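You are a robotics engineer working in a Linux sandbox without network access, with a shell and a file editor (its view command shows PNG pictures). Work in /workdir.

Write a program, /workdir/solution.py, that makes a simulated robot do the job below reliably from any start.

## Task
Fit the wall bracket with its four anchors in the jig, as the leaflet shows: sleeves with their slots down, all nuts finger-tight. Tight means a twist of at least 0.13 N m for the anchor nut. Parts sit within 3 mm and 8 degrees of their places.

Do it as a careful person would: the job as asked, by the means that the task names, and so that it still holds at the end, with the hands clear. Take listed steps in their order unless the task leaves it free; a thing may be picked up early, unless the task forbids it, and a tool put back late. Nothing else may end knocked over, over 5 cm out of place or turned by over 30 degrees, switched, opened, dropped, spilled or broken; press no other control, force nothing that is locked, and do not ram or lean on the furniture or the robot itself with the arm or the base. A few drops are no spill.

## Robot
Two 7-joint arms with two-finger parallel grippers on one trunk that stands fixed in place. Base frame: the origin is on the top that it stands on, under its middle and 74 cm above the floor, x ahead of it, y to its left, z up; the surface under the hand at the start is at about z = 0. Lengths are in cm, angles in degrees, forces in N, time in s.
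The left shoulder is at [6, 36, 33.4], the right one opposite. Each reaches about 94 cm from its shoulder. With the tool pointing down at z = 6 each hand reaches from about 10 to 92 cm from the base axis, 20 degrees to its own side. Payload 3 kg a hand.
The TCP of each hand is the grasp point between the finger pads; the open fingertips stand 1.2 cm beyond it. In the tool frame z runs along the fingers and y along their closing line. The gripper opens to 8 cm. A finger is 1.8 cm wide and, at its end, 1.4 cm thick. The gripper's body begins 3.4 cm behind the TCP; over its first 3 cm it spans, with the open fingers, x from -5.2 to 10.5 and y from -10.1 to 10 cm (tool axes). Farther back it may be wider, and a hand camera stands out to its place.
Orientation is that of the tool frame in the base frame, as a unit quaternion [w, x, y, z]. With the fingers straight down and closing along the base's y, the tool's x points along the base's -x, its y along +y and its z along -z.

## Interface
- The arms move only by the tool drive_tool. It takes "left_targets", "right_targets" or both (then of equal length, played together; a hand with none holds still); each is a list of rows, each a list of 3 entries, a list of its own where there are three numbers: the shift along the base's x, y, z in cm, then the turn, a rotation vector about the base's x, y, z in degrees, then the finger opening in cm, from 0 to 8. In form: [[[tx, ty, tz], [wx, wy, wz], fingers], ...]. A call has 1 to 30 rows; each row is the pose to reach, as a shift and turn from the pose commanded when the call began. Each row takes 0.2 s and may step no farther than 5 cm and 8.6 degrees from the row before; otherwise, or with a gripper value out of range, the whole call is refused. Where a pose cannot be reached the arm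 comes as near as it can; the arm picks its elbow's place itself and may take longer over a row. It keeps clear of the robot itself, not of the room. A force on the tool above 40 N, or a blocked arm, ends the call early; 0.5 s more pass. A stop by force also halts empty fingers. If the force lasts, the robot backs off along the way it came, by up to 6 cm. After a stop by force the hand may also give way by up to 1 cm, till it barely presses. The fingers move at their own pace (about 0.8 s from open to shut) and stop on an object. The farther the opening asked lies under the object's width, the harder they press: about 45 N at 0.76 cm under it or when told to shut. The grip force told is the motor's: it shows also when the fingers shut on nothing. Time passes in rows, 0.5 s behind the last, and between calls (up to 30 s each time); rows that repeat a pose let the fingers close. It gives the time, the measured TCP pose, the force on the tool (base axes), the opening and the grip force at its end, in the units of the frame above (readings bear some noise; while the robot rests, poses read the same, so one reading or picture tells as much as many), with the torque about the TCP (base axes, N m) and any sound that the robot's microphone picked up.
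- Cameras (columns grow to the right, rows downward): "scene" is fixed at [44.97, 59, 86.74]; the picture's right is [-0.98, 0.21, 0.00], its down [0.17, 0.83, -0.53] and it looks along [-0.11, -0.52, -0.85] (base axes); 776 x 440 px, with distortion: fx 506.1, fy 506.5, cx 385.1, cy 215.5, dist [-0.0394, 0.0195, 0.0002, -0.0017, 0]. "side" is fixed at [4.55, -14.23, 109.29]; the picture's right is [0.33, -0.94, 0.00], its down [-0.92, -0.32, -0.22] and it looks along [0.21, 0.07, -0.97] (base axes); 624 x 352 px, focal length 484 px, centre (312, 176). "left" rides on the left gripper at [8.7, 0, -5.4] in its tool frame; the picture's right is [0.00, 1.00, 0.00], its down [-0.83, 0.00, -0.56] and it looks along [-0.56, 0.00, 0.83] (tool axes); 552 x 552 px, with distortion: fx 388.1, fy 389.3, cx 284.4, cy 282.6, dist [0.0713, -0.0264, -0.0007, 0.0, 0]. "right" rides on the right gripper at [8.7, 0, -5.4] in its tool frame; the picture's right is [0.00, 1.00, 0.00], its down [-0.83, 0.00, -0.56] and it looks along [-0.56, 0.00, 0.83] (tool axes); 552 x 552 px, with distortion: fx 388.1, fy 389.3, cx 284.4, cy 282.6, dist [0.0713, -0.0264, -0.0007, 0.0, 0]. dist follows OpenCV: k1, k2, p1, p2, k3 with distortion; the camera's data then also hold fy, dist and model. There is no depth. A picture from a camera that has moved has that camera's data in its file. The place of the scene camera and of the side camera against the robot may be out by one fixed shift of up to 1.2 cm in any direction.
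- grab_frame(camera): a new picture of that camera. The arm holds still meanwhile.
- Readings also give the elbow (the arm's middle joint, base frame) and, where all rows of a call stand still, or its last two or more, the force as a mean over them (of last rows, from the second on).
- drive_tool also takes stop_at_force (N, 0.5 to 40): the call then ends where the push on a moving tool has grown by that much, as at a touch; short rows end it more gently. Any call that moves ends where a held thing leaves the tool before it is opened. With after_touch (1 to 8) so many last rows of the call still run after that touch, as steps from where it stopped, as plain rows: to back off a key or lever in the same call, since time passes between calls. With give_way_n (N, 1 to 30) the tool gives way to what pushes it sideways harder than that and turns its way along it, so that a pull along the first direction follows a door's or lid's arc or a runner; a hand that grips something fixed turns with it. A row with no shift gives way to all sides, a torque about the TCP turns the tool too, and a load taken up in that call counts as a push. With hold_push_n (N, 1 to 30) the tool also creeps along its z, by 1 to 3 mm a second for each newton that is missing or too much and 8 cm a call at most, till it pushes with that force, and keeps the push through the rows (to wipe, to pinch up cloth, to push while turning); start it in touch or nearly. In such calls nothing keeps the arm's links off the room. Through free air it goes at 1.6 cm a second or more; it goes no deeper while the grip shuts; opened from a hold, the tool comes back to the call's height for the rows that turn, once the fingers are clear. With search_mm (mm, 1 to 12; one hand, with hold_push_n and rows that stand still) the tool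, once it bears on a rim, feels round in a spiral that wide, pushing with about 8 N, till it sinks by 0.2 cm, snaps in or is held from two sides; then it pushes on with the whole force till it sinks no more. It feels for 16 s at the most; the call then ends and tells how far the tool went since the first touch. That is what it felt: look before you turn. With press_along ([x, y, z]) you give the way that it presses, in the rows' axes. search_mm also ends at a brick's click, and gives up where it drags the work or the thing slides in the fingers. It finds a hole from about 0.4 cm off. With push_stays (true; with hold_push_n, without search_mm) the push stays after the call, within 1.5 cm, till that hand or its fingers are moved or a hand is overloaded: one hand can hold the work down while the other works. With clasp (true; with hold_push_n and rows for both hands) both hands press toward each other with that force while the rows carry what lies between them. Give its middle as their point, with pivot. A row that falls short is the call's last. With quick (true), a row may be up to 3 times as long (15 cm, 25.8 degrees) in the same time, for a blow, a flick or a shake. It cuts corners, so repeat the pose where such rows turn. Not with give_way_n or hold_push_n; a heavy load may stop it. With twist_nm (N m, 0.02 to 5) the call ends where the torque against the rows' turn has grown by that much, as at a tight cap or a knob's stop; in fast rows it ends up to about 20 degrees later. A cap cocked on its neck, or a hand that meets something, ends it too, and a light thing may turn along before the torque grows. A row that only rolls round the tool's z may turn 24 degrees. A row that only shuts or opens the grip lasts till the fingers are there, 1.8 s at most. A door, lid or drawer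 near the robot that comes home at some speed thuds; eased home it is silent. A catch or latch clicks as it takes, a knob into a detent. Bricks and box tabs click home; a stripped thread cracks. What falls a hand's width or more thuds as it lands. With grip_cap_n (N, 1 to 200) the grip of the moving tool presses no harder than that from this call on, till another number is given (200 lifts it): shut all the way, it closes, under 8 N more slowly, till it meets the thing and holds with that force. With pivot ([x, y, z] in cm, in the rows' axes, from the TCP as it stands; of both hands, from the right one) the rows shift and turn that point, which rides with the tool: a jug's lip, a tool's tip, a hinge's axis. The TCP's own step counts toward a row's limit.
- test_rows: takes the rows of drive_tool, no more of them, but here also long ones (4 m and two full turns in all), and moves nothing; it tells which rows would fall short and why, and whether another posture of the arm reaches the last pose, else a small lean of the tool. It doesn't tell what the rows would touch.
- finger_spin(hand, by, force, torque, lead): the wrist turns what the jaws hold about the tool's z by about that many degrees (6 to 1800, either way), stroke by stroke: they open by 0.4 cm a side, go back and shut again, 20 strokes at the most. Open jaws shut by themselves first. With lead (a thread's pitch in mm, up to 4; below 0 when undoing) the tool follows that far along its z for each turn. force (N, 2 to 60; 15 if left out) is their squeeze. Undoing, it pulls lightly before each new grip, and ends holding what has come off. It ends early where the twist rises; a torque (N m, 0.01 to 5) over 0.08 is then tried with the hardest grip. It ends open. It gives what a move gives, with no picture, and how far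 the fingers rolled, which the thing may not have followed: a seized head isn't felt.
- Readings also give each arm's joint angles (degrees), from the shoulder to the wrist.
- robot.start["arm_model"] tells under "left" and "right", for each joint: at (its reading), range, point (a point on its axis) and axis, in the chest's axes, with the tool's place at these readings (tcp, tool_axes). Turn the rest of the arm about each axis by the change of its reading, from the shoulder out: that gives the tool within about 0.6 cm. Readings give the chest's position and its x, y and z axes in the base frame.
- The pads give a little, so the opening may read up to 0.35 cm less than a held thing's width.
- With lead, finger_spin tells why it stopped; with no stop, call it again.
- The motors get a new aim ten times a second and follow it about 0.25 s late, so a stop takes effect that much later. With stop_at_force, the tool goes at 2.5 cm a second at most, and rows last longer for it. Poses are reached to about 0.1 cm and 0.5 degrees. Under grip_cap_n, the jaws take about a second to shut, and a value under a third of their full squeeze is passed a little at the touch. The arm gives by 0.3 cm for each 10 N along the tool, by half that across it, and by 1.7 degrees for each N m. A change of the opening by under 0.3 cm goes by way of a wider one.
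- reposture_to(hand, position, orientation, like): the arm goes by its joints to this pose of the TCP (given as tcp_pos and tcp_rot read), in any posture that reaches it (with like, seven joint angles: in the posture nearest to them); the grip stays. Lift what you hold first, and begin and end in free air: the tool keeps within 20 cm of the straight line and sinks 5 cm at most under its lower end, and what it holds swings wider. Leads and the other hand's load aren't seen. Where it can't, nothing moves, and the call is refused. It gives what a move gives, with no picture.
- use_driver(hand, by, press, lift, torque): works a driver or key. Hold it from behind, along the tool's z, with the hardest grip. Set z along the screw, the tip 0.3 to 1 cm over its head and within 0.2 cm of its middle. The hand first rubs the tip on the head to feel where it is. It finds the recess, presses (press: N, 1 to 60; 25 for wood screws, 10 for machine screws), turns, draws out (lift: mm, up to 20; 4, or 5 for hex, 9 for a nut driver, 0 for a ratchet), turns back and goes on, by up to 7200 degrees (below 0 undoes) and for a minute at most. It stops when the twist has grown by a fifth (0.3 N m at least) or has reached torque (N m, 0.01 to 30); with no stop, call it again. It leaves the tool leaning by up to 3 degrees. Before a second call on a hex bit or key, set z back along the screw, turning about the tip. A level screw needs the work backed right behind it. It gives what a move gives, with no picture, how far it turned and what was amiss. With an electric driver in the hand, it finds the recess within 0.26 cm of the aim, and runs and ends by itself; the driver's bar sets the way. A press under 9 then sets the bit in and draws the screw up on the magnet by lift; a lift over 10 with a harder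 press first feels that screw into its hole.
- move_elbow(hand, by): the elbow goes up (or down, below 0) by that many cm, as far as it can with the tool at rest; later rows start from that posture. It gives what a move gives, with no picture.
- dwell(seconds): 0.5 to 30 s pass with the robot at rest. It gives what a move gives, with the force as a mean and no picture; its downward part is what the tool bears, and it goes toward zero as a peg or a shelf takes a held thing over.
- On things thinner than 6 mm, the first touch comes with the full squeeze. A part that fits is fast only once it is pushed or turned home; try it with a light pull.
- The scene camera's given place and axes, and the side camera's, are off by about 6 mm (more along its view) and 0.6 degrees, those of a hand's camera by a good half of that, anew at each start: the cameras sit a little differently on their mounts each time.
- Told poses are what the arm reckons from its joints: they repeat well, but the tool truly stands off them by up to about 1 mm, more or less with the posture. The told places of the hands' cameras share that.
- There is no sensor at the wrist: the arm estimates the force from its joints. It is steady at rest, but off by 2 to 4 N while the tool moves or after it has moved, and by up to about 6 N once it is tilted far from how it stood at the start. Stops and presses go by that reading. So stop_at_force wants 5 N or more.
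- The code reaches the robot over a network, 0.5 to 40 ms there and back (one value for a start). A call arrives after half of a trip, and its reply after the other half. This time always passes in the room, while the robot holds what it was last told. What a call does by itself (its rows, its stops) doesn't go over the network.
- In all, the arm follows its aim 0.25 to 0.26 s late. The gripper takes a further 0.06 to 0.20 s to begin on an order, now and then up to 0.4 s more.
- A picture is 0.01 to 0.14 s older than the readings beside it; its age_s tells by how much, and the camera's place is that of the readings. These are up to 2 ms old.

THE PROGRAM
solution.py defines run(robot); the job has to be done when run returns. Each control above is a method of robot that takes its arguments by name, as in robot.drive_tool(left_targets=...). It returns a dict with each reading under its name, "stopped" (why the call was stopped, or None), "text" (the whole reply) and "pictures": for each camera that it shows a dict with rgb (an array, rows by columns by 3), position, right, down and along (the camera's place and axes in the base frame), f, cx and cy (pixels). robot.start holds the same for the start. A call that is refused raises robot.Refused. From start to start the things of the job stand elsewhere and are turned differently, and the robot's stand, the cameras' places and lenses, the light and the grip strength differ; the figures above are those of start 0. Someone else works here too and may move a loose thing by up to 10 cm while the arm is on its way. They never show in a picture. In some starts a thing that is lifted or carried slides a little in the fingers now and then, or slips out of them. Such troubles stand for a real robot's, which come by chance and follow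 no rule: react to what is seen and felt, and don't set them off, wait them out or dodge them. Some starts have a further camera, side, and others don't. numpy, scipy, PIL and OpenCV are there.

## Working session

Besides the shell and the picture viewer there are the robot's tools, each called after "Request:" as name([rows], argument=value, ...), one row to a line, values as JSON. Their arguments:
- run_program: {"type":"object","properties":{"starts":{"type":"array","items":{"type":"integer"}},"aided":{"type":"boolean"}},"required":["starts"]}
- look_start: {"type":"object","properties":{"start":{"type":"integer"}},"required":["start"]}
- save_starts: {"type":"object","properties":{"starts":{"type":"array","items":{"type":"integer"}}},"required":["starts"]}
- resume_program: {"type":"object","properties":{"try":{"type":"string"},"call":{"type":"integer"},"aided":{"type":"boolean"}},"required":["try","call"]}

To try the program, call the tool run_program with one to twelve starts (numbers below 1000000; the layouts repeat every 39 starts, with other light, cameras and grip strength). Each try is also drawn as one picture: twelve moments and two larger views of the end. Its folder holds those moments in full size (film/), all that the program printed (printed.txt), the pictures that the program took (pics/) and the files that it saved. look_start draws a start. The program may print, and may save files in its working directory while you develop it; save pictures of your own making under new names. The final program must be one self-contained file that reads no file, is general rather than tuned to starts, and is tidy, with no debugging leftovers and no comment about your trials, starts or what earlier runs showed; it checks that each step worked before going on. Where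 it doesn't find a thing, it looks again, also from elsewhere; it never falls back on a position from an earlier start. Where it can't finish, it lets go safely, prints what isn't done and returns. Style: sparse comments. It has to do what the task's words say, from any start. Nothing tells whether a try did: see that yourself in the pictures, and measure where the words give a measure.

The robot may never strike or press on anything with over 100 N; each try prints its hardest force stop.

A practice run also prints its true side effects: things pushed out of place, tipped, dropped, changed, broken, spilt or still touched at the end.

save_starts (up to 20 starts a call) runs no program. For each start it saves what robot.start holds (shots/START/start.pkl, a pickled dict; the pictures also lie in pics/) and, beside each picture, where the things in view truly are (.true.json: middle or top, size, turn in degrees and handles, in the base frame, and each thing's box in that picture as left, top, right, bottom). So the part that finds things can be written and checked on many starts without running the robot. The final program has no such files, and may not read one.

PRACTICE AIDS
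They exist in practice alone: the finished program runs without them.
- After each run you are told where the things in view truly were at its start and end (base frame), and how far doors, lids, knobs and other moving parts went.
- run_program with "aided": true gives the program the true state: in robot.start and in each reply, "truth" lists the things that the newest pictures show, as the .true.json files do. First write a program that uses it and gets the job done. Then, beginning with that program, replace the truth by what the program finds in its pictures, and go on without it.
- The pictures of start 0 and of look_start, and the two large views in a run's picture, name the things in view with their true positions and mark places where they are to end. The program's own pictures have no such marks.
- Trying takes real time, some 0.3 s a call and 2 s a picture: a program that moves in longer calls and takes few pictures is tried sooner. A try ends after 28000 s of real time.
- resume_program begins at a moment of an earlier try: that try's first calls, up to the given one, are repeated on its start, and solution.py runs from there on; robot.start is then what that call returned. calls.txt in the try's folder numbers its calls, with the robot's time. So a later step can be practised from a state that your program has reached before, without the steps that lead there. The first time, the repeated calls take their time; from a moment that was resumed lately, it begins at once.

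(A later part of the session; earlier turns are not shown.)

```bash
cd /workdir/dev; cat p3.py
```

```text
def brightness(image):
    return image.mean(-1)


def tints(image):
    """Yellowness and redness, free of the brightness."""
    r, g, b = np.moveaxis(image, -1, 0)
    total = r + g + b + 40
    return (r + g - 2 * b) / total, 2 * (r - g) / total


def mean_over(raster, kernel):
    return cv2.filter2D(raster, -1, (kernel / kernel.sum()).astype(np.float32), borderType=cv2.BORDER_REPLICATE)


def band(grid, inner, outer, toward=None):
    """A ring kernel, or a quarter of it."""
    n = int(outer * grid.scale + 1.5)
    offsets = np.moveaxis(np.mgrid[-n:n + 1, -n:n + 1], 0, -1)
    r = norm(offsets)
    kernel = np.clip(r - inner * grid.scale + (0.5 if inner else 1), 0, 1) * np.clip(outer * grid.scale - r + 0.5, 0, 1)
    return kernel if toward is None else kernel * (np.abs(wrap(heading(offsets) - toward)) <= 45)


def oblong(grid, half, yaw, reach, middle=(0, 0)):
    n = int(reach * grid.scale + 1.5)
    local = np.moveaxis(np.mgrid[-n:n + 1, -n:n + 1], 0, -1) @ rz(yaw)[:2, :2] - np.multiply(middle, grid.scale)
    return np.clip(np.multiply(half, grid.scale) - np.abs(local) + 0.5, 0, 1).prod(-1)


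def peaks(grid, raster, least, apart, most=12):
    top = (raster == maximum_filter(raster, int(2 * apart * grid.scale) | 1)) & (raster > least)
    cells = []
    for cell in sorted(np.argwhere(top), key=lambda c: -raster[tuple(c)]):
        if len(cells) < most and all(norm(cell - other) > apart * grid.scale for other in cells):
            cells.append(cell)
    return [(grid.place(c), tuple(c)) for c in cells]


def mosaic(views, grid, z):
    """The median picture of the level z."""
    stack = np.array([np.where(valid[..., None] > 0, image, 999).astype(np.int16)
                      for image, valid in (v.flatten(grid, z) for v in views)])
    stack.sort(0)
    count = (stack[..., 0] < 999).sum(0)
    middle = [np.take_along_axis(stack, k[None, ..., None], 0)[0] for k in (np.maximum(count - 1, 0) // 2, count // 2 % len(views))]
    return np.where(count[..., None] > 0, (middle[0] + middle[1]) / 2, 0).astype(np.float32)


def find_jig(view):
    """The jig by its four dark rings: x, y, z, yaw and a score."""
    grid = Grid([8, -45], [60, 50], 4)
    image, valid = view.flatten(grid, SOCKET_TOP - 0.3)
    light = np.log(brightness(image) + 10)
    outside = np.min([mean_over(light, band(grid, 2.2, 2.7, a)) for a in range(0, 360, 90)], 0)
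    rings = np.clip(outside - mean_over(light, band(grid, 1.2, 1.7)), 0, 0.7) * cv2.erode(valid, np.ones((13, 13)))
    places = grid.places()
    best = (None, 0)
    for yaw in range(-90, 90, 3):
        score = np.sort([grid.read(rings, places + (rz(yaw) @ c)[:2]) for c in CORNERS], 0)[:3].mean(0)
        if score.max() > best[1]:
            best = np.r_[places.reshape(-1, 2)[score.argmax()], 0, yaw], score.max()
    return best


def brass(image):
    yellow, red = tints(image)
    return np.clip((yellow - np.maximum(red, 0) - 0.15) / 0.15, 0, 1)


def glare(image):
    return np.clip((image[..., 0] - 170) / 30, 0, 1)


def steel(image):
    return np.clip(image[..., 2] - image[..., 0], 12, 55) / 22


def radial(grid, raster, radius, soft):
    """How evenly a raster rises outward across a circle, from -1 to 1."""
    slope = np.gradient(cv2.GaussianBlur(raster, (0, 0), 0.6))
    size, kernel = np.hypot(*slope) + soft, band(grid, radius - 0.09, radius + 0.09)
    out = unit(np.moveaxis(np.indices(kernel.shape) - len(kernel) // 2, 0, -1))
    return sum(cv2.filter2D(s / size, -1, (kernel * out[..., k] / kernel.sum()).astype(np.float32)) for k, s in enumerate(slope))


def sweep(yaws, response):
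    """The best response over the yaws at each cell, and its yaw."""
    responses = np.array([response(yaw) for yaw in yaws])
    return responses.max(0), np.array(yaws)[responses.argmax(0)]


def block(grid, raster, half, yaw, margin=1.0, middle=(0, 0), open_side=0.0):
    """How much an oblong stands out from its surroundings; open_side leaves out the margin beyond its +x side."""
    reach = norm(np.add(half, margin) + np.abs(middle))
    inside = oblong(grid, half, yaw, reach, middle)
    outside = oblong(grid, np.add(half, [margin - open_side / 2, margin]), yaw, reach, np.subtract(middle, [open_side / 2, 0])) - inside
    return cv2.filter2D(raster, -1, (inside / inside.sum() - outside / outside.sum()).astype(np.float32))


def disc(radius):
    return cv2.getStructuringElement(cv2.MORPH_ELLIPSE, (2 * int(radius) + 1,) * 2)


def slender(view, mask):
    """How much each pixel stands out as part of a narrow thing of the mask's colour."""
    scale = view.focal[0] * abs(view.axes[2, 2]) / (view.pos[2] - 2)
    raster = cv2.morphologyEx(mask(cv2.GaussianBlur(view.image(), (0, 0), 0.08 * scale)), cv2.MORPH_CLOSE, disc(0.45 * scale))
    return np.clip(cv2.morphologyEx(raster, cv2.MORPH_TOPHAT, disc(1.4 * scale)) / 0.6, 0, 1)


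def on_its_side(yaw, rise=0.0):
    return rz(yaw) @ turn(EY, 90 - rise)


def within(p, place, half):
    """Whether points lie in the oblong that has its middle and yaw at place."""
    return (np.abs((np.asarray(p)[..., :2] - place[:2]) @ rz(place[3])[:2, :2]) < half).all(-1)


BOARDS = {'washers': (np.array([5.0, 10.5]), DECK), 'rack': (np.array([2.5, 10.5]), 3.2), 'pegs': (np.array([2.5, 10.5]), DECK)}
STATIONS = np.outer([-7.5, -2.5, 2.5, 7.5], EY)
LEAFLET_HALF, LEAFLET_SLOPE = np.array([10.5, 21.0]), 57.0
LEAST_SEATED = {'bolt': 0.36, 'sleeve': 0.33, 'bracket': 0.35, 'washer': 0.57, 'nut': 0.48}
LEAST_SCORE = {'bolt': 0.32, 'sleeve': 0.42, 'bracket': 0.35, 'washer': 0.48, 'nut': 0.45}


def least_score(part):
    """Brass shows only faintly against the wood of the rack."""
    return LEAST_SCORE[part.kind] - 0.08 * (part.kind == 'bolt' and not part.lying and part.pos[2] > DECK / 2)


def board_edges(name):
    half, top = BOARDS[name]
    holes = [circle(1.17, top, 1, 12, p) for p in STATIONS if name == 'rack']
    edges = np.vstack([slab(half, top, np.zeros(3), 0, 24)] + holes)
    return lambda eye: edges


class Survey:
    """Finds the things on the table in a set of views."""

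    def __init__(self, views, low, high, jig, bases):
        self.views, self.tracers = views, [Tracer(v) for v in views]
        self.grid, self.rough, self.levels = Grid(low, high, 6), Grid(low, high, 3), {}
        self.jig, self.boards, self.parts = jig, {}, []
        self.leaflet = self.find_leaflet()
        places = self.grid.places()
        self.table = np.all([norm(places - base[:2]) > radius for base, radius in bases], 0) & (places[..., 0] < 63)
        if self.leaflet is not None:
            self.table &= ~within(places, self.leaflet, LEAFLET_HALF)
        self.find_boards()

    def find_parts(self, known, wanted):
        """Adds parts to the known ones, up to the wanted number of each kind."""
        self.parts = list(known)
        for finder, kinds in ((self.standing_bolts, ['bolt']), (self.bracket, ['bracket']), (self.standing_sleeves, ['sleeve']),
                              (lambda: self.strays('bolt'), ['bolt']), (lambda: self.strays('sleeve'), ['sleeve']),
                              (self.rings, ['washer', 'nut'])):
            for part in sorted(finder() if any(wanted[kind] for kind in kinds) else (), key=lambda part: -part.score):
                if wanted[part.kind] and part.score > least_score(part) and not self.taken(part.middle):
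                    self.parts.append(part)
                    wanted[part.kind] -= 1
        for place in (place for name, place in self.boards.items() if name == 'washers'):
            washers = [part.pos - place[:3] for part in self.parts if part.kind == 'washer' and within(part.pos, place, BOARDS['washers'][0])]
            place[3] += 180 * (sum(p @ rz(place[3]) @ EX for p in washers) < 0)

    def level(self, z):
        if z not in self.levels:
            self.levels[z] = mosaic(self.views, self.grid, z)
        return self.levels[z]

    def taken(self, p, room=1.3):
        """Whether a part that was found before fills this place."""
        for part in self.parts:
            if part.kind == 'bracket':
                if p[2] < part.pos[2] + 0.5 and part.pos[2] < 5 and within(p, np.r_[part.pos, part.yaw], PLATE_HALF):
                    return True
            else:
                along = np.clip((p - part.pos) @ part.axis, -2 * (not part.lying), LENGTH[part.kind] + 2 * (not part.lying))
                if norm(p - part.pos - along * part.axis) < room:
                    return True
        return False

    def on_plate(self, p):
        """Whether places lie on the fitted bracket, off its bolts."""
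        bolts = self.jig[:2] + (CORNERS @ rz(self.jig[3]).T)[:, :2]
        fitted = any(part.kind == 'bracket' and part.pos[2] > 5 for part in self.parts)
        return fitted & within(p, self.jig, PLATE_HALF) & (norm(p[..., None, :2] - bolts).min(-1) > 1.3)

    def floors(self, p):
        """The levels on which a thing may rest at this place."""
        out = {0.0}
        if within(p, self.jig, JIG_HALF + 0.5):
            out = {DECK} | (out if not within(p, self.jig, JIG_HALF - 0.5) else set())
        if self.on_plate(p):
            out.add(SEAT['washer'])
        for name, place in self.boards.items():
            half, top = BOARDS[name]
            if within(p, place, half + 0.5):
                out = {top} | (out if not within(p, place, half - 0.5) else set()) | ({RAIL} if name == 'washers' else set())
        return sorted(out)

    def watching(self, p, most=4):
        """The nearest views that show a point."""
        return sorted((t for t in self.tracers if t.shows(p)), key=lambda t: norm(t.view.pos - p))[:most]

    def best(self, guesses, reach=0.4, tries=1, **freedom):
        """The guess that the views bear out best, fitted."""
        tracers = self.watching(guesses[0].middle)
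        if not tracers:
            return guesses[0]
        return max((refine(tracers, guess, **freedom) for guess in seek(tracers, guesses, reach)[:tries]), key=lambda part: part.score)

    def find_leaflet(self):
        image = self.level(0.7)[::2, ::2]
        white = np.clip((brightness(image) - 110) / 30, 0, 1) * np.clip(2 - np.abs(tints(image)[1] + 0.03) / 0.06, 0, 1)
        white *= np.clip(2 - np.abs(tints(image)[0]) / 0.08, 0, 1)
        score, yaws = sweep(range(-40, 41, 2), lambda yaw: block(self.rough, white, (0.8, 21), yaw, 1.0, (0.8, 0), 1.0))
        for p, cell in peaks(self.rough, score * (self.rough.places()[..., 0] > 30), 0.4, 5, 1):
            return np.r_[at_height(p, 0) + rz(yaws[cell]) @ EX * LEAFLET_HALF[0], yaws[cell]]

    def find_boards(self):
        wood = np.clip((tints(self.level(2.1)[::2, ::2])[0] - 0.12) / 0.08, 0, 1) * self.table[::2, ::2]
        for names in (['washers'], ['rack', 'pegs'], ['rack', 'pegs']):
            names = [name for name in names if name not in self.boards]
            half = BOARDS[names[0]][0]
            score, yaws = sweep(range(-90, 90, 3), lambda yaw: block(self.rough, wood, half, yaw))
            for p, cell in peaks(self.rough, score, 0.55, 5, 1):
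                fits, tracers = {}, self.watching(at_height(p, 1), 6)
                for name in names if tracers else ():
                    x = fit(tracers, board_edges(name), upright, [*p, 0, yaws[cell]], [1, 1, 0.05, 3], (7, 5, 3, 2))
                    fits[support(tracers, board_edges(name), upright, x)[0]] = name, x
                    wood *= ~within(self.rough.places(), x, half + 0.3)
                if fits:
                    self.boards.update([fits[max(fits)]])

    def standing_bolts(self):
        columns = np.min([mean_over(brass(self.level(z)), band(self.grid, 0, 0.45)) for z in (6.0, 7.2, 10.0)], 0)
        columns -= 0.5 * mean_over(brass(self.level(10.0)), band(self.grid, 0.8, 1.2))
        holes = [self.jig[:3] + CORNERS @ rz(self.jig[3]).T]
        holes += [x[:3] + STATIONS @ rz(x[3]).T for name, x in self.boards.items() if name == 'rack']
        for p, _ in peaks(self.grid, columns * self.table, 0.3, 1.5, 10):
            floors = [DECK] if norm(np.vstack(holes)[:, :2] - p).min() < 1 else [f for f in self.floors(p) if f == 0]
            if floors and not self.taken(at_height(p, 6)):
                yield self.best([Part('bolt', at_height(p, floor)) for floor in floors])

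    def standing_sleeves(self):
        for floor in (0.0, DECK):
            image = self.level(floor + LENGTH['sleeve'])
            ring = radial(self.grid, np.log(brightness(image) + 20), 0.6, 0.03)
            ring -= mean_over(np.clip(tints(image)[0] * 5, 0, 1), band(self.grid, 0.6, 0.8))
            for p, _ in peaks(self.grid, ring * self.table, 0.3, 1.5, 16):
                if floor in self.floors(p) and not self.taken(at_height(p, 4)):
                    yield self.best([Part('sleeve', at_height(p, floor))], 0.25)

    def stack(self, kind, tracers, grid, heights):
        """For each height, how much the views agree on something slender of the kind's colour, besides the known parts."""
        total, count = np.zeros((2, len(heights), *grid.shape), np.float32)
        for view in (tracer.view for tracer in tracers):
            free = view.open_area()
            for part in self.parts:
                cv2.fillConvexPoly(free, cv2.convexHull(view.project(solid(part)).astype(np.int32)), 0)
            free = cv2.erode(free, disc(2))
            raster = np.dstack([slender(view, brass if kind == 'bolt' else steel) * free, free])
            for k, z in enumerate(heights):
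                flat = cv2.remap(raster, view.pixels(grid, z), None, cv2.INTER_LINEAR)
                total[k] += flat[..., 0]
                count[k] += flat[..., 1]
        return total / np.maximum(count, 1.4)

    def stray(self, kind, p):
        """The bolt or sleeve that lies or leans near this point, at whatever height."""
        grid, heights, half = Grid(p[:2] - 10, p[:2] + 10, 4), np.arange(0, 11, 0.5), LENGTH[kind] / 2
        stack = self.stack(kind, self.watching(p, 6), grid, heights)
        along, weights = np.r_[np.linspace(0.4 - half, half - 0.4, 9), -half - 0.5, half + 0.5], np.r_[[1 / 9] * 9, -0.2, -0.2]

        def agreement(middles, R):
            points = middles + along[:, None, None] * R[:, 2]
            cells = [points[..., 2] * 2, *np.moveaxis(grid.cell(points), -1, 0)]
            return weights @ map_coordinates(stack, cells, order=1, mode='nearest') * (points[0, :, 2] > 0.4)

        middles, guesses = lattice((3, 0.3), (3, 0.3), (2.45, 0.35)) + at_height(p, 3.1), []
        middles = middles[np.argsort(-map_coordinates(stack, [middles[:, 2] * 2, *grid.cell(middles).T], order=1))[:900]]
        for R in (on_its_side(yaw, slope) for slope in range(0, 70, 8) for yaw in range(0, 360 if slope else 180, 6)):
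            scores = agreement(middles, R)
            guesses.append(Part.centred(kind, middles[scores.argmax()], R, scores.max() - 0.05 * R[2, 2]))
        guesses = sorted(guesses, key=lambda part: -part.score)[:4]
        note('   stray', p, *guesses[:2])
        agreed = guesses[0].score
        if agreed < 0.66:
            return Part(kind, p)
        tracers = self.watching(p)
        guesses = seek(tracers, guesses + [flipped(guess) for guess in guesses], 0.4)
        fits = [refine(tracers, refine(tracers, guess, 0.4, 5), 0.3, 4) for guess in guesses]
        part = max(fits, key=lambda part: part.score + 0.5 * agreement(part.middle[None], part.rot)[0])
        for floor in self.floors(part.middle):
            level = self.best([Part.centred(kind, at_height(part.middle, floor + 0.8), on_its_side(part.yaw, -2.4 * (kind == 'bolt')))], rise=0.1, lean=1)
            part = level if level.score > part.score - 0.03 and abs(level.middle[2] - part.middle[2]) < 0.7 else part
        part.score += (agreed - 0.8) / 2
        return flipped(part) if kind == 'sleeve' and slot_side(tracers, part) < 0 else part

    def strays(self, kind):
        stack = self.stack(kind, self.tracers, self.rough, (0.8, 2.2, 3.8, 5.2))
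        bars = np.max([sweep(range(0, 180, 10), lambda yaw: mean_over(layer, oblong(self.rough, (2.6, 0.4), yaw, 3)))[0] for layer in stack], 0)
        return [self.stray(kind, at_height(p, 2)) for p, _ in peaks(self.rough, bars * self.table[::2, ::2], 0.45, 4, 6)]

    def relocate(self, part, tracers):
        """Fits a bolt or sleeve that was found lying anew, with the help of closer views."""
        self.tracers += tracers
        self.parts.remove(part)
        again = self.stray(part.kind, part.middle)
        self.parts += [again] * bool(again.score > least_score(again) - 0.05)

    def blobs(self, mask, radius, least, most):
        responses = []
        for z, area in ((0.7, self.table), (2.1, self.table), (9.8, self.on_plate(self.grid.places()))):
            raster = mask(self.level(z))
            outside = [mean_over(raster, band(self.grid, 1.5, 2.0, a)) for a in range(0, 360, 90)]
            responses.append(area * (mean_over(raster, band(self.grid, 0, radius)) - (np.max if mask is glare else np.mean)(outside, 0)))
        return peaks(self.grid, np.max(responses, 0), least, 1.5, most)

    def rings(self):
        """Nuts and washers."""
        for p, _ in self.blobs(brass, 1.15, 0.15, 24) + self.blobs(glare, 1.05, 0.25, 8):
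            floors = [floor for floor in self.floors(p) if not self.taken(at_height(p, floor + 0.5), 1.7)]
            guesses = [Part('washer', at_height(p, floor)) for floor in floors]
            guesses += [Part('nut', at_height(p, floor), rz(a)) for floor in floors for a in range(0, 60, 15)]
            if not guesses:
                continue
            part = self.best(guesses, 0.5)
            free = self.best([part], 0.1, rise=0.3, lean=15)
            others = [free] if free.pos[2] > part.pos[2] + (0.05 if free.tilt > 8 else 0.2) else []
            if part.score < 0.65:
                poses = itertools.product(floors, range(0, 180, 20))
                others.append(self.best([Part.centred('nut', at_height(p, z + 0.95), on_its_side(a)) for z, a in poses], 0.5))
            yield max([part] + others, key=lambda other: other.score + 0.03 * (other is part) + 0.04 * other.lying)

    def bracket(self):
        image = self.level(0.7)[::2, ::2]
        dark = np.clip((85 - brightness(image)) / 30, 0, 1) * np.clip((tints(image)[1] + 0.14) / 0.08, 0, 1)
        dark *= (brightness(image) > 0) * self.table[::2, ::2]
        score, yaws = sweep(range(0, 180, 5), lambda yaw: block(self.rough, dark, PLATE_HALF, yaw))
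        for p, cell in peaks(self.rough, score, 0.3, 5, 1):
            guesses = [Part('bracket', at_height(p, floor), rz(yaws[cell] + a)) for floor in (0, DECK) for a in range(-4, 5, 2)]
            part = self.best(guesses, 0.7)
            loose = self.best([part], 0.3, rise=0.5, lean=8)
            yield loose if loose.score > part.score + 0.05 else part
```

```bash
cd /workdir/dev; cat p6.py
```

```text
def recognise(tracers, part):
    """A loose part, fitted anew near the place where it was seen before."""
    angles = {'nut': (0, -15, 15, 30), 'bracket': (0, -3, 3)}.get(part.kind, (0,)) if part.tilt < 8 else (0, -4, 4)
    guess = seek(tracers, spun(part, angles), 1.0, close=True)[0]
    seen = refine(tracers, guess, *((0.1, 2.0) if part.tilt > 8 else (0.03, 0.3)))
    seen.score = min(seen.score, seek(tracers[-1:], [seen], 0.1)[0].score + 0.15)
    return seen


def in_fingers(view, held):
    """A held part's pose in the tool frame, fitted anew."""
    tracers, model = [Tracer(view)] + [Tracer(view, golden=True)] * (held.kind == 'bolt'), EDGES[held.kind]
    pivot = held.pos + held.axis * GRIP_AT[held.kind]

    def moved(x):
        swing = turn([x[3], x[4], 0], 1)
        return Part(held.kind, pivot + x[:3] + swing @ (held.pos - pivot), swing @ held.rot @ rz(x[5]))

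    def place(x, _):
        part = moved(x).carried(view.tcp, view.rot)
        return part.rot, part.pos

    def rating(x, shifts=np.zeros((1, 3))):
        features = (head_edges, tip_edges) if held.kind == 'bolt' else (model,)
        return np.mean([support(tracers, feature, place, x, shifts @ view.rot.T) for feature in features], 0)

    shifts, tried = lattice((0.3, 0.06), (0.06, 0.06), (1.0, 0.08)), []
    doubt = 0.05 * norm(shifts * [3, 3, 1])
    for pitch, spin in itertools.product(np.arange(-15, 15.1, 1.5), range(-30, 30, 10) if held.kind == 'bolt' else (0,)):
        scores = rating([0, 0, 0, 0, pitch, spin], shifts) - doubt - 0.004 * abs(pitch)
        tried.append((scores.max(), [*shifts[scores.argmax()], 0, pitch, spin]))
    spin = {'bolt': 15, 'bracket': 0.5, 'nut': 2}.get(held.kind, 0.01)
    x = fit(tracers, model, place, np.zeros(6), [0.1, 0.04, 0.3, 0.5, 3, spin], (3, 2.5, 2), max(tried)[1])
    part = moved(x)
    part.score = rating(x)[0]
    note('  in fingers', held.kind, x, round(part.score, 2), 'grid', np.array(max(tried)[1]), round(max(tried)[0], 2))
    return part


def shows_brass(tracers, sleeve):
    """Whether the bare bolt shows where the sleeve's flank should be."""
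    tones = []
    for tracer in tracers:
        flank = 0.8 * around(24, heading(tracer.view.pos - sleeve.pos) - 15)[:3, None] + np.outer(np.linspace(1.5, 5.3, 12), UP)
        pixels = tracer.view.project(flank + sleeve.pos)
        tones += list(tints(tracer.sample(tracer.smooth, pixels))[0][tracer.sample(tracer.free, pixels, cv2.INTER_NEAREST) > 0])
    return len(tones) < 12 or np.median(tones) > 0.04


def tip_at(tracers, stud, reach=0.5):
    """The bolt whose threaded end shows near that of the given one."""
    return refine(tracers, seek(tracers, [stud], reach, tip_edges, close=True)[0], 0.02, 0.1, tip_edges)


def perched(tracers, seat):
    """The washer that fits best as one that leans from the plate on the end of this seat's bolt, or lies on that end."""
    tracers = tracers + [Tracer(tracer.view, golden=True) for tracer in tracers]
    guesses = [Part.centred('washer', seat.pos + R @ [0.4, 0, 1.03], R @ turn(EY, 47)) for R in map(rz, range(0, 360, 12))]
    guesses.append(Part('washer', at_height(seat.pos, TIP)))
    return max((refine(tracers, guess, 0.05, 4) for guess in seek(tracers, guesses, 0.48)[:4]), key=lambda part: part.score)


class Job:
    """The work, step by step."""

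    def __init__(self, robot):
        readings = dict(robot.start)
        self.arms = left, right = [Arm(robot, hand, readings) for hand in HANDS]
        left.other, right.other = right, left
        self.site = Site()
        self.planner = Planner(self.site, self.arms)
        self.arm, self.way_out, self.surveys, self.tightened = left, [], 0, {}
        self.setbacks = (Trouble, robot.Refused, ValueError, cv2.error)

    # Getting about

    def swing(self, goal):
        """Goes over the goal by the joints, which keeps the elbow up; tells whether it did."""
        ends = self.planner.swing(self.arm, goal)
        if ends and norm(ends[0][1] - self.arm.pose()[0]) > 1.2:
            self.arm.move(ends[0][1])
        return bool(ends) and self.arm.reposture(*ends[1])

    def swing_near(self, q):
        return self.swing(q) or self.swing(q + (self.arm.hub(q) - q) / 4)

    def cross(self, q, p, R):
        arm = self.arm
        change = np.abs(q - arm.joints())
        if (change[:6].max() > 25 or change[6] > 70) and not self.swing_near(q) and change[:6].max() > 40 and self.swing(arm.hub(q)):
            self.swing_near(q)
        if not arm.is_at(p, R):
            poses = self.planner.flight(arm, q)
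            if poses is None:
                raise Unreached('there was no clear way')
            arm.follow(poses + [(p, R)], rest=1)

    def draw_back(self):
        """Takes the hand a little toward the middle of its own reach, and raises the elbow."""
        arm = self.arm
        p, R = arm.pose()
        shift = 6 * unit(at_height(arm.base + 35 * EX - p, 0))
        if hand_room(self.site.cloud(), (p + shift)[None], R[None], arm.opening)[0] > 0:
            arm.drive([(shift * k / 2, np.zeros(3)) for k in (1, 2)])
        arm.raise_elbow()

    def travel(self, q, p, R):
        """Goes high over the work to the pose p, R, which has the posture q."""
        self.way_out = []
        try:
            self.cross(q, p, R)
        except Unreached:
            self.draw_back()
            self.cross(q, p, R)

    def fly_to(self, p, R):
        """Travels to a pose in free air, if the arm can take it."""
        q, cost = self.planner.rate(self.arm, p[None], R[None], self.arm.opening, self.site.cloud())
        if np.isfinite(cost[0]):
            self.travel(q[0], p, R)
        return np.isfinite(cost[0])

    def withdraw(self):
        """Back up to the travelling height, the way the hand came, or else edging away from the robot."""
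        arm = self.arm
        p, R = arm.pose()
        way = [point for point in self.way_out if point[2] > p[2] + 0.05] or [p]
        top = self.site.height(R, arm.opening, arm.held)
        way += [at_height(way[-1], top)] if way[-1][2] < top - 0.1 else []
        for _ in range(4):
            try:
                arm.follow([(point, R) for point in way], step=3.0, rest=1)
                break
            except Unreached:
                p = arm.pose()[0]
                nearest = min((arm.base, arm.other.base, TRUNK), key=lambda base: norm((p - base)[:2]))
                away = unit(at_height(p - nearest if norm((p - arm.base)[:2]) < 70 else p - nearest + 3 * (arm.base - p), 0))
                way = [at_height(p + 3 * away, top)]
        self.way_out = []

    def go_to_rest(self):
        arm, q = self.arm, self.arm.rest()
        p, R = (value[0] for value in arm.kin.forward(q)[:2])
        if self.surveys:
            self.travel(q, p, R)
        elif not arm.is_at(p, R) and not arm.reposture(q):
            raise Trouble('an arm could not go to its rest')

    def fold_to(self, q):
        arm = self.arm
        if not (arm.reposture(q) or arm.reposture((arm.rest() + PARKED) / 2) and arm.reposture(q)):
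            raise Trouble('an arm found no way to or from its parking place')

    def park(self):
        if not self.arm.parked:
            self.go_to_rest()
            self.fold_to(PARKED)
            self.arm.parked = True

    def use(self, arm):
        """Brings this arm out, and the other one out of its way."""
        if arm is not self.arm:
            self.park()
            self.arm = arm
        if arm.parked:
            self.fold_to(arm.rest())
            arm.parked = False

    # Looking

    def view_from(self, p, R):
        q, solved = self.arm.kin.solve(p[None], R[None], self.arm.seeds(p[None], R[None]), 30)
        return [self.arm.look()] if solved[0] and self.arm.reposture(q[0], p, R) else []

    def view_down(self, camera, pitch=34.3):
        return self.view_from(camera - tool(0, pitch) @ CAMERA_AT, tool(0, pitch))

    def prepare(self):
        """Finds the jig, and measures each hand camera's mount by it."""
        for self.arm in self.arms:
            self.arm.move(at_height(self.arm.pose()[0], 38))
        self.use(self.arms[0])
        for camera in ((38, 4, 48), (30, -8, 46), (30, 20, 46), (44, -16, 48), (44, 26, 48)):
            found = [find_jig(view) for view in self.view_down(np.array(camera, float))]
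            if found and found[0][1] > 0.4:
                break
        else:
            raise Trouble('the jig was not found')
        for arm in self.arms:
            self.use(arm)
            self.measure_mount(found[0][0] if arm is self.arms[0] else self.arms[0].jig)
        self.site.jig = np.mean([arm.jig for arm in self.arms], 0)

    def measure_mount(self, jig):
        arm, views = self.arm, []
        bearing = heading(jig[:3] - arm.kin.base)
        for offset in (0, 25):
            for yaw, pitch, z, back in ((-90, 0, 19, 0), (-20, 0, 19, 0), (50, 0, 19, 0), (110, 0, 19, 0), (170, 0, 19, 0),
                                        (90, 30, 24, 6), (0, 35, 18, 6), (0, -15, 18, -12)):
                yaw = bearing + arm.side * (yaw - offset)
                views += self.view_from(at_height(jig, z) + back * rz(yaw) @ EX, tool(yaw, pitch))
            arm.jig, score = calibrate(views, jig) if len(views) > 4 else (jig, 0)
            note('mount', arm.hand, arm.jig, arm.mount.offset, score, len(views))
            if score > 0.55:
                return
        raise Trouble('the jig was not seen clearly')

    def survey(self, known=()):
        """Looks the whole table over for the parts besides the known ones, from other places each time."""
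        site, views = self.site, []
        shift = np.array([(0, 0), (-3, 6), (3, -6), (-5, -3)][self.surveys % 4])
        for arm in (self.arm, self.arm.other):
            self.use(arm)
            self.go_to_rest()
            ys = [y for y in site.jig[1] + shift[1] + np.arange(-48, 49, 16) if (y > 0) == (arm.side > 0)][::arm.side]
            taken = []
            for x, pitch, row in ((41, 27, ys[::-1]), (24, 34.3, ys)):
                for y in row:
                    taken += self.view_down(np.array([x + shift[0], y, 40.0]), pitch)
            if taken and not self.surveys:
                balance(taken)
            views += taken
        self.surveys += 1
        bases = [(arm.base, 8.0) for arm in self.arms] + [(TRUNK, 6.0)]
        found = Survey(views, [-4, site.jig[1] - 63], [66, site.jig[1] + 63], site.jig, bases)
        wanted = {kind: len(site.vacant(kind)) - sum(part.kind == kind for part in known) for kind in KINDS}
        found.find_parts([*site.fitted.values(), *known], wanted)
        site.boards.update(found.boards)
        site.leaflet = site.leaflet if found.leaflet is None else found.leaflet
        site.loose = found.parts[len(site.fitted):]
        for part in [part for part in site.loose if part.kind in RODS and part.lying]:
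            found.relocate(part, self.views_around(part.middle))
            note('  relocated', part, found.parts[-1])
            site.loose = found.parts[len(site.fitted):]
        note('survey', site.leaflet, site.boards, *site.loose)

    def seated(self, tracers, kind, corner, allowance=0.0):
        """The part as it shows in its place in the jig, or None."""
        seat = self.site.seat(kind, corner, self.arm.jig)
        tracers = [tracer for tracer in tracers if tracer.shows(seat.top)]
        if not tracers or (kind == 'sleeve' and shows_brass(tracers, seat)):
            return None
        guesses = spun(seat, range(0, 60, 10) if kind == 'nut' else (-2, 0, 2) if kind == 'bracket' else (0,))
        guesses += [guess.carried(rise * UP, np.eye(3)) for guess in guesses for rise in (0.5, 1.0) if kind == 'nut']
        model = washer_outline if kind == 'washer' else None
        guess = max(seek(tracers, guesses, 0.25, model), key=lambda guess: guess.score - 0.2 * guess.pos[2])
        part = refine(tracers, guess, 0.1, 0.5, model)
        note('  seated?', kind, corner, part.middle - seat.middle, round(part.score, 2), round(part.tilt, 1), round(wrap(part.yaw - seat.yaw, 60), 1))
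        off = norm((part.middle - seat.middle) * [1, 1, kind != 'nut'])
        return part if part.score > LEAST_SEATED[kind] - allowance and off < 0.4 + 4 * allowance else None

    def watch_tips(self, tracers):
        """Notes how the bolts stand."""
        for corner in range(4):
            socket = placed(CORNERS, self.arm.jig)[corner] + UP * (DECK + self.arm.jig[2])
            watching = [tracer for tracer in tracers if tracer.shows(socket + UP * LENGTH['bolt'])]
            if ('bolt', corner) in self.site.fitted and watching:
                stud = tip_at(watching, Part('bolt', socket + self.site.lean[corner]))
                note('  tip', corner, stud.top - socket, round(stud.score, 2))
                if stud.score > 0.45:
                    self.site.lean[corner] = at_height(stud.top - socket, 0)

    def views_of(self, point, yaws=(0, 80, -80)):
        """Tracers of ever more views of a point with the empty hand."""
        for yaw in heading(point[:3] - self.arm.kin.base) + np.array(yaws):
            if self.fly_to(at_height(point, 21) + 5 * rz(yaw) @ EX, tool(yaw, 12)):
                yield Tracer(self.arm.look())

    def views_around(self, point):
        """Tracers of up to three close views, by the arm that is out or else by the other."""
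        tracers = []
        for arm in (self.arm, self.arm.other):
            if len(tracers) < 2 and norm((point - arm.base)[:2]) < 78:
                self.use(arm)
                with suppress(Unreached):
                    tracers.extend(itertools.islice(self.views_of(point, (0, 80, -80, 140, -140, 40, -40)), 3 - len(tracers)))
        return tracers

    def confirm(self, kind, corner):
        """The part as it shows in its place, from where the hand is or else from more sides."""
        tracers = []
        for tracer in itertools.chain([Tracer(self.arm.look())], self.views_of(self.site.jig)):
            tracers.append(tracer)
            self.watch_tips(tracers)
            part = self.seated(tracers, kind, corner)
            if part:
                self.site.fit(part, corner)
                return
        raise Trouble(f'a {kind} is not in its place')

    def inspect(self):
        """Finds out anew what is in the jig, as far as it shows; gives the washers that hang on a bolt's end."""
        site, tracers = self.site, list(self.views_of(self.site.jig))
        if not tracers:
            raise Trouble('the jig cannot be looked at')
        self.watch_tips(tracers)
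        for kind in KINDS[KINDS.index(site.due() or 'nut')::-1]:
            for corner in (corner for corner in site.corners(kind) if not site.covers(kind, corner)):
                part = self.seated(tracers, kind, corner, 0.05 if site.fitted.pop((kind, corner), None) else 0)
                if part:
                    site.fit(part, corner)
                elif kind == 'nut':
                    self.tightened.pop(corner, None)
< truncated lines 306-346 >
...orce=10)
        if arm.pose()[0][2] > route[0][2] + 0.2:
            raise Trouble(f'the fingers met something on the way to a {part.kind}')
        return part

    def pick(self, grip):
        """Takes a part and lifts it; tells whether it was where the plan had it."""
        note('pick', grip.arm.hand, grip.part, 'yaw', round(heading(grip.R[:, 1]) - 90), 'pitch', round(np.degrees(np.arcsin(grip.R[2, 0]))), 'cost', round(grip.cost, 2), grip.q)
        try:
            part = self.approach(grip)
            if part is None:
                return False
            arm = self.arm
            if grip.style.pinch:
                arm.descend(arm.pose()[0][2] - 0.6, 0.08, 6)
                arm.move(arm.pose()[0] + 0.08 * UP)
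            if not -0.3 < arm.shut() - grip.width < 0.35:
                raise Trouble(f'the fingers did not get hold of a {part.kind}')
        except Unreached:
            self.planner.barred.append(grip)
            self.withdraw()
            return False
        except Trouble:
            self.planner.failed.append(grip)
            raise
        p, R = arm.pose()
        held = grip.gripped(part, p, R)
        centring = (held.pos + held.axis * GRIP_AT[part.kind]) * [part.kind in (*RODS, 'washer') and not (part.lying or grip.style.shift), 1, 0]
        arm.held, arm.width = Part(part.kind, held.pos - centring, grip.held.rot), arm.read('finger_gap')
        self.site.loose.remove(grip.part)
        self.withdraw()
        return True

    def check_load(self):
        """Measures how the part lies in the fingers."""
        view = self.arm.look()
        held = in_fingers(view, self.arm.held)
        if held.score > 0.3:
            self.arm.held = held
        return view

    def release(self):
        self.arm.let_go(self.arm.width + 0.8)
        self.withdraw()

    def set_aside(self):
        """Sets what is held down on a free piece of the table."""
        arm = self.arm
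        self.check_load()
        found = self.planner.deposit(arm, arm.held, arm.pose()[0])
        if found is None:
            raise Trouble(f'there is no room to set a {arm.held.kind} down')
        p, R, q = found
        note('set aside', arm.held.kind, p, 'pitch', round(np.degrees(np.arcsin(R[2, 0]))))
        self.travel(q, at_height(p, self.site.height(R, arm.opening, arm.held)), R)
        arm.move(p + 1.8 * UP, R)
        arm.follow([(point, R) for point in steps(p + 1.8 * UP, p - 0.4 * UP, [p[2]])], stop_at_force=6)
        self.site.loose.append(at_rest(arm.held.carried(*arm.pose())))
        self.release()

    def line_up(self, corner):
        """Brings the held part over its place; gives the tool's pose for letting go."""
        arm, kind = self.arm, self.arm.held.kind
        for looks in range(4):
            found = self.planner.insertion(arm, arm.held, corner)
            if found is None:
                raise Trouble(f'a {kind} cannot be brought to its place as it is held')
            p, R, q = found
            if looks and norm(rotvec(R @ arm.pose()[1].T)) < 25:
                return p, R
            aside = 3.0 if R[2, 0] > 0.2 and kind != 'bolt' else 0.0
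            self.travel(q, at_height(p - aside * unit(at_height(R[:, 0], 0)), self.site.height(R, arm.opening, arm.held)), R)
            view = self.check_load()
            self.watch_tips([Tracer(view, solid(arm.held.carried(view.tcp, view.rot)))])
        raise Trouble(f'a {kind} keeps shifting in the fingers')

    def lower(self, corner, aside):
        """Lowers the held part into its place, with the aim shifted aside; tells whether it went in."""
        arm, kind = self.arm, self.arm.held.kind
        p, R = self.line_up(corner)
        p = p + rz(heading(R[:, 1]) - 90) @ at_height(aside, 0)
        entry = p + UP * ((SOCKET_TOP if kind == 'bolt' else TIP) + arm.jig[2] - (p + R @ arm.held.pos)[2])
        arm.move(at_height(p, arm.pose()[0][2]), R)
        arm.settle(entry + 0.45 * UP, R, arm.held.pos)
        here, R = arm.pose()
        beyond = {'bolt': 0.7, 'bracket': 0.5, 'nut': 0.3}.get(kind, 0.0)
        free = arm.follow([(point, R) for point in steps(here, at_height(here, p[2] - beyond), [entry[2], p[2], p[2] - beyond])], stop_at_force=7)
        short = arm.pose()[0][2] - p[2]
        note('  lowered', kind, corner, 'short', round(short, 2), 'off', (arm.pose()[0] - p)[:2])
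        if free and beyond > 0.4 and short < 0.15 - beyond:
            return False
        return short < {'sleeve': entry[2] - p[2] - 2.5, 'washer': 0.15}.get(kind, 0.33)

    def install(self, corner):
        """Puts the held part in its place."""
        arm, kind = self.arm, self.arm.held.kind
        for aside in AIMS:
            if self.lower(corner, aside) and (kind != 'nut' or self.start_nut()):
                break
            self.withdraw()
        else:
            raise Trouble(f'a {kind} did not go into its place')
        checkpoint(self, kind, corner)
        self.site.fitted[kind, corner] = self.site.seat(kind, corner)
        if kind == 'nut':
            self.run_down(at_height(arm.held.carried(*arm.pose()).pos, TIP + arm.jig[2] - 0.2))
        self.release()
        self.confirm(kind, corner)

    # Nuts

    def start_nut(self):
        """Turns the held nut on the bolt's end; tells whether the thread took it."""
        arm = self.arm
        p, angle = arm.pose()[0], min(290, arm.roll_left(arm.joints(), -1) - 15)
        arm.roll(-angle, arm.held.carried(*arm.pose()).pos, -LEAD * angle / 360 * UP)
        note('  started', angle, 'sank', round(p[2] - arm.pose()[0][2], 3), 'of', round(LEAD * angle / 360, 3))
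        return p[2] - arm.pose()[0][2] > 0.5 * LEAD * angle / 360

    def squeeze_nut(self, force):
        gap = self.arm.shut(force)
        if not 1.7 < gap < 2.3:
            raise Trouble('a nut is no longer on its bolt')
        return gap

    def run_down(self, foot):
        """Spins the nut whose foot is at this place down, with so light a grip that the fingers ride over it in the end."""
        arm, lowest_start, force = self.arm, SEAT['nut'] + self.arm.jig[2] + 0.1, SPIN_GRIP
        for _ in range(16):
            arm.let_go(NUT_GAP)
            p, back = arm.pose()[0], np.clip((arm.roll_left(arm.joints(), 1) - 15) // 60 * 60, 0, 300)
            arm.roll(back, p, at_height(foot, max(foot[2], lowest_start) + NUT_HOLD) - p)
            gap = self.squeeze_nut(force)
            if gap > PRIED:
                arm.let_go(NUT_GAP)
                arm.roll(-30, arm.pose()[0])
                gap = self.squeeze_nut(force)
            # The stroke ends with the fingers on the corners of a nut that stands still.
            angle = np.clip((arm.roll_left(arm.joints(), -1) - 45) // 60 * 60 + 30, 30, 270)
            sink = LEAD * angle / 360 * UP
            followed = arm.roll(-angle, arm.pose()[0], -sink) and arm.read('finger_gap') < max(PRIED, gap + 0.05)
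            note('  stroke', back, angle, followed, foot, arm.read('finger_gap'), arm.read('grasp_force'), arm.read('ft_force'))
            if followed and foot[2] > lowest_start - 0.45:
                foot = foot - sink
            elif foot[2] < lowest_start + 0.4:
                return
            else:
                force = TIGHTENING_GRIPS[0]
        raise Trouble('a nut does not come down')

    def tighten(self, corner, force):
        """Turns a nut on until its corners pry the fingers apart against this squeeze."""
        checkpoint(self, 'tighten', corner, force)
        for near in (False, True):
            nut = self.site.fitted['nut', corner]
            arm, q, p, R = self.planner.nut_grip(nut)
            self.use(arm)
            arm.opening = NUT_GAP
            self.travel(q, at_height(p, self.site.height(R, NUT_GAP)), R)
            if not near:
                self.confirm('nut', corner)
        arm.settle(p + 1.3 * UP, R)
        if not arm.descend(p[2], 0.3) and arm.pose()[0][2] > p[2] + 0.3:
            raise Trouble('the fingers met something on the way to a nut')
        gaps = [self.squeeze_nut(force)]
        for k in range(8):
            arm.roll(-12, arm.pose()[0], step=4)
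            gaps.append(arm.read('finger_gap'))
            note('  tight', corner, force, k, arm.read('finger_gap'), arm.read('grasp_force'), arm.read('wrist_torque'))
            if gaps[-1] > max(PRIED, min(gaps) + 0.06):
                self.tightened[corner] = force
                break
        else:
            self.run_down(nut.pos)
        arm.let_go(NUT_GAP)
        self.withdraw()

    # The order of the work

    def move_away(self, parts):
        """Moves one of the parts to a free place; tells whether the hand could get at any."""
        grip = self.planner.best_grip(parts, lambda grip: self.planner.deposit(grip.arm, grip.held, grip.p, grip.part))
        if grip and self.pick(grip):
            self.set_aside()
        return grip is not None

    def blockers(self, part, movable):
        """Those of the movable parts that keep the hand from a part."""
        grip = self.planner.best_grip([part], scenery=[other for other in self.site.parts() if other not in movable])
        if grip is None:
            return []
        path = samples(grip.route)
        turns = np.tile(grip.R, (len(path), 1, 1))
        return [other for other in movable if other is not part and hand_room(solid(other), path, turns, grip.gap).min() <= 0]

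    def free(self, parts, bolts=False, depth=2):
        """Moves one of the parts, or else something that keeps the hand from them; standing bolts stay unless bolts is set."""
        if self.move_away(parts):
            return True
        movable = [part for part in self.site.loose if bolts or part.kind != 'bolt' or part.lying]
        for part in parts if depth else ():
            self.planner.shunned.append(part.middle)
            if self.free(self.blockers(part, movable), bolts, depth - 1):
                return True
            self.planner.shunned.pop()
        return False

    def open_up(self, parts):
        """Counts a fitted part as loose again that shuts one of the parts in; tells whether there is any."""
        site = self.site
        for part in (part for part in parts if part.pos[2] < SEAT['bracket']):
            blockers = self.blockers(part, site.parts())
            for place in (place for place, other in site.fitted.items() if other in blockers):
                stack = [place, *site.covers(*place)]
                stack += [upper for lower in stack for upper in site.covers(*lower)]
                if all(kind != 'nut' for kind, _ in stack):
                    site.loose.append(site.fitted.pop(next(place for place in stack if not site.covers(*place))))
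                    return True
        return False

    def in_the_way(self):
        """The loose parts that the growing assembly would shut in."""
        site, out = self.site, []
        for part in site.loose:
            if (part.kind != 'bolt' or part.lying or site.on_jig(part)) and not getattr(part, 'cleared', False):
                near = norm(part.middle[:2] - site.jig[:2]) < 24
                limit = np.inf if part.kind in ('bolt', 'washer') else 2.2
                if site.on_jig(part) or (near and not self.planner.best_grip([part], scenery=site.assembly(part.kind), limit=limit)):
                    out.append(part)
                else:
                    part.cleared = True
        return out

    def advance(self, kind):
        """One more part of the kind goes into the jig, or something is moved to that end."""
        site, planner = self.site, self.planner
        corner = site.vacant(kind)[0]
        parts = [part for part in site.loose if part.kind == kind]
        if not parts:
            raise Trouble(f'a {kind} was not found')
        blocking = self.in_the_way()
        if self.free(blocking):
            return
        lost = [part for part in blocking if site.on_jig(part) or not planner.best_grip([part], scenery=site.assembly(part.kind))]
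        if self.free(lost, bolts=True) or self.open_up(lost):
            return
        if any(site.on_jig(part) for part in blocking):
            raise Trouble('no hand can get at a part that lies on the jig')
        for part in blocking:
            part.cleared = True
        grip = planner.best_grip(parts, lambda grip: planner.insertion(grip.arm, grip.held, corner, grip.part), square=kind == 'nut')
        if grip is None:
            if not self.free(parts, bolts=True):
                planner.barred.clear()
                raise Trouble(f'no hand can get at a {kind}')
        elif self.pick(grip):
            self.install(corner)

    def empty_hand(self):
        arm = self.arm
        if arm.held is None and arm.opening < 0.5:
            arm.fingers(max(arm.read('finger_gap'), arm.width) + 1.0)
        if self.surveys:
            self.withdraw()
        if arm.held is not None:
            self.set_aside()

    def recover(self):
        """Gets the hand out and empty, and takes stock."""
        self.empty_hand()
        self.survey(self.inspect() if self.site.fitted else ())

    def next_step(self):
        """Does the next piece of the work; tells whether there was any."""
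        if self.site.due():
            self.advance(self.site.due())
            return True
        for force, corner in itertools.product(TIGHTENING_GRIPS, CROSSWISE):
            if self.tightened.get(corner, 0) < force:
                self.tighten(corner, force)
                return True
        self.inspect()
        return len(self.tightened) < 4

    def assemble(self, step=None):
        troubles, step = 0, step or self.survey
        for _ in range(140):
            try:
                if step() is False:
                    return
                step = self.next_step
            except self.setbacks as trouble:
                troubles, step = troubles + 1, self.recover
                if troubles > 20:
                    raise
                print('Trying again:', trouble)
        raise Trouble('the work makes no headway')

    def undone(self):
        missing = [f'{len(self.site.vacant(kind))} x {kind} not fitted' for kind in KINDS if self.site.vacant(kind)]
        slack = sum(self.tightened.get(corner, 0) < TIGHTENING_GRIPS[-1] for corner in range(4))
        askew = not missing and norm(self.site.lean.mean(0)) > 0.3
        return missing + [f'{slack} x nut not tightened'] * (slack > 0) + ['the bracket stands askew'] * bool(askew)

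    def put_down(self):
        """Lowers whatever is still held straight down until it rests, and lets go."""
        if self.arm.held is not None:
            self.arm.descend(0.0, 0.4, 6)
            self.release()

    def leave(self):
        """Empties the hand and takes it clear of the work."""
        for step in (self.empty_hand, self.put_down, self.park):
            try:
                step()
            except self.setbacks as trouble:
                print('While clearing the hands:', trouble)
```

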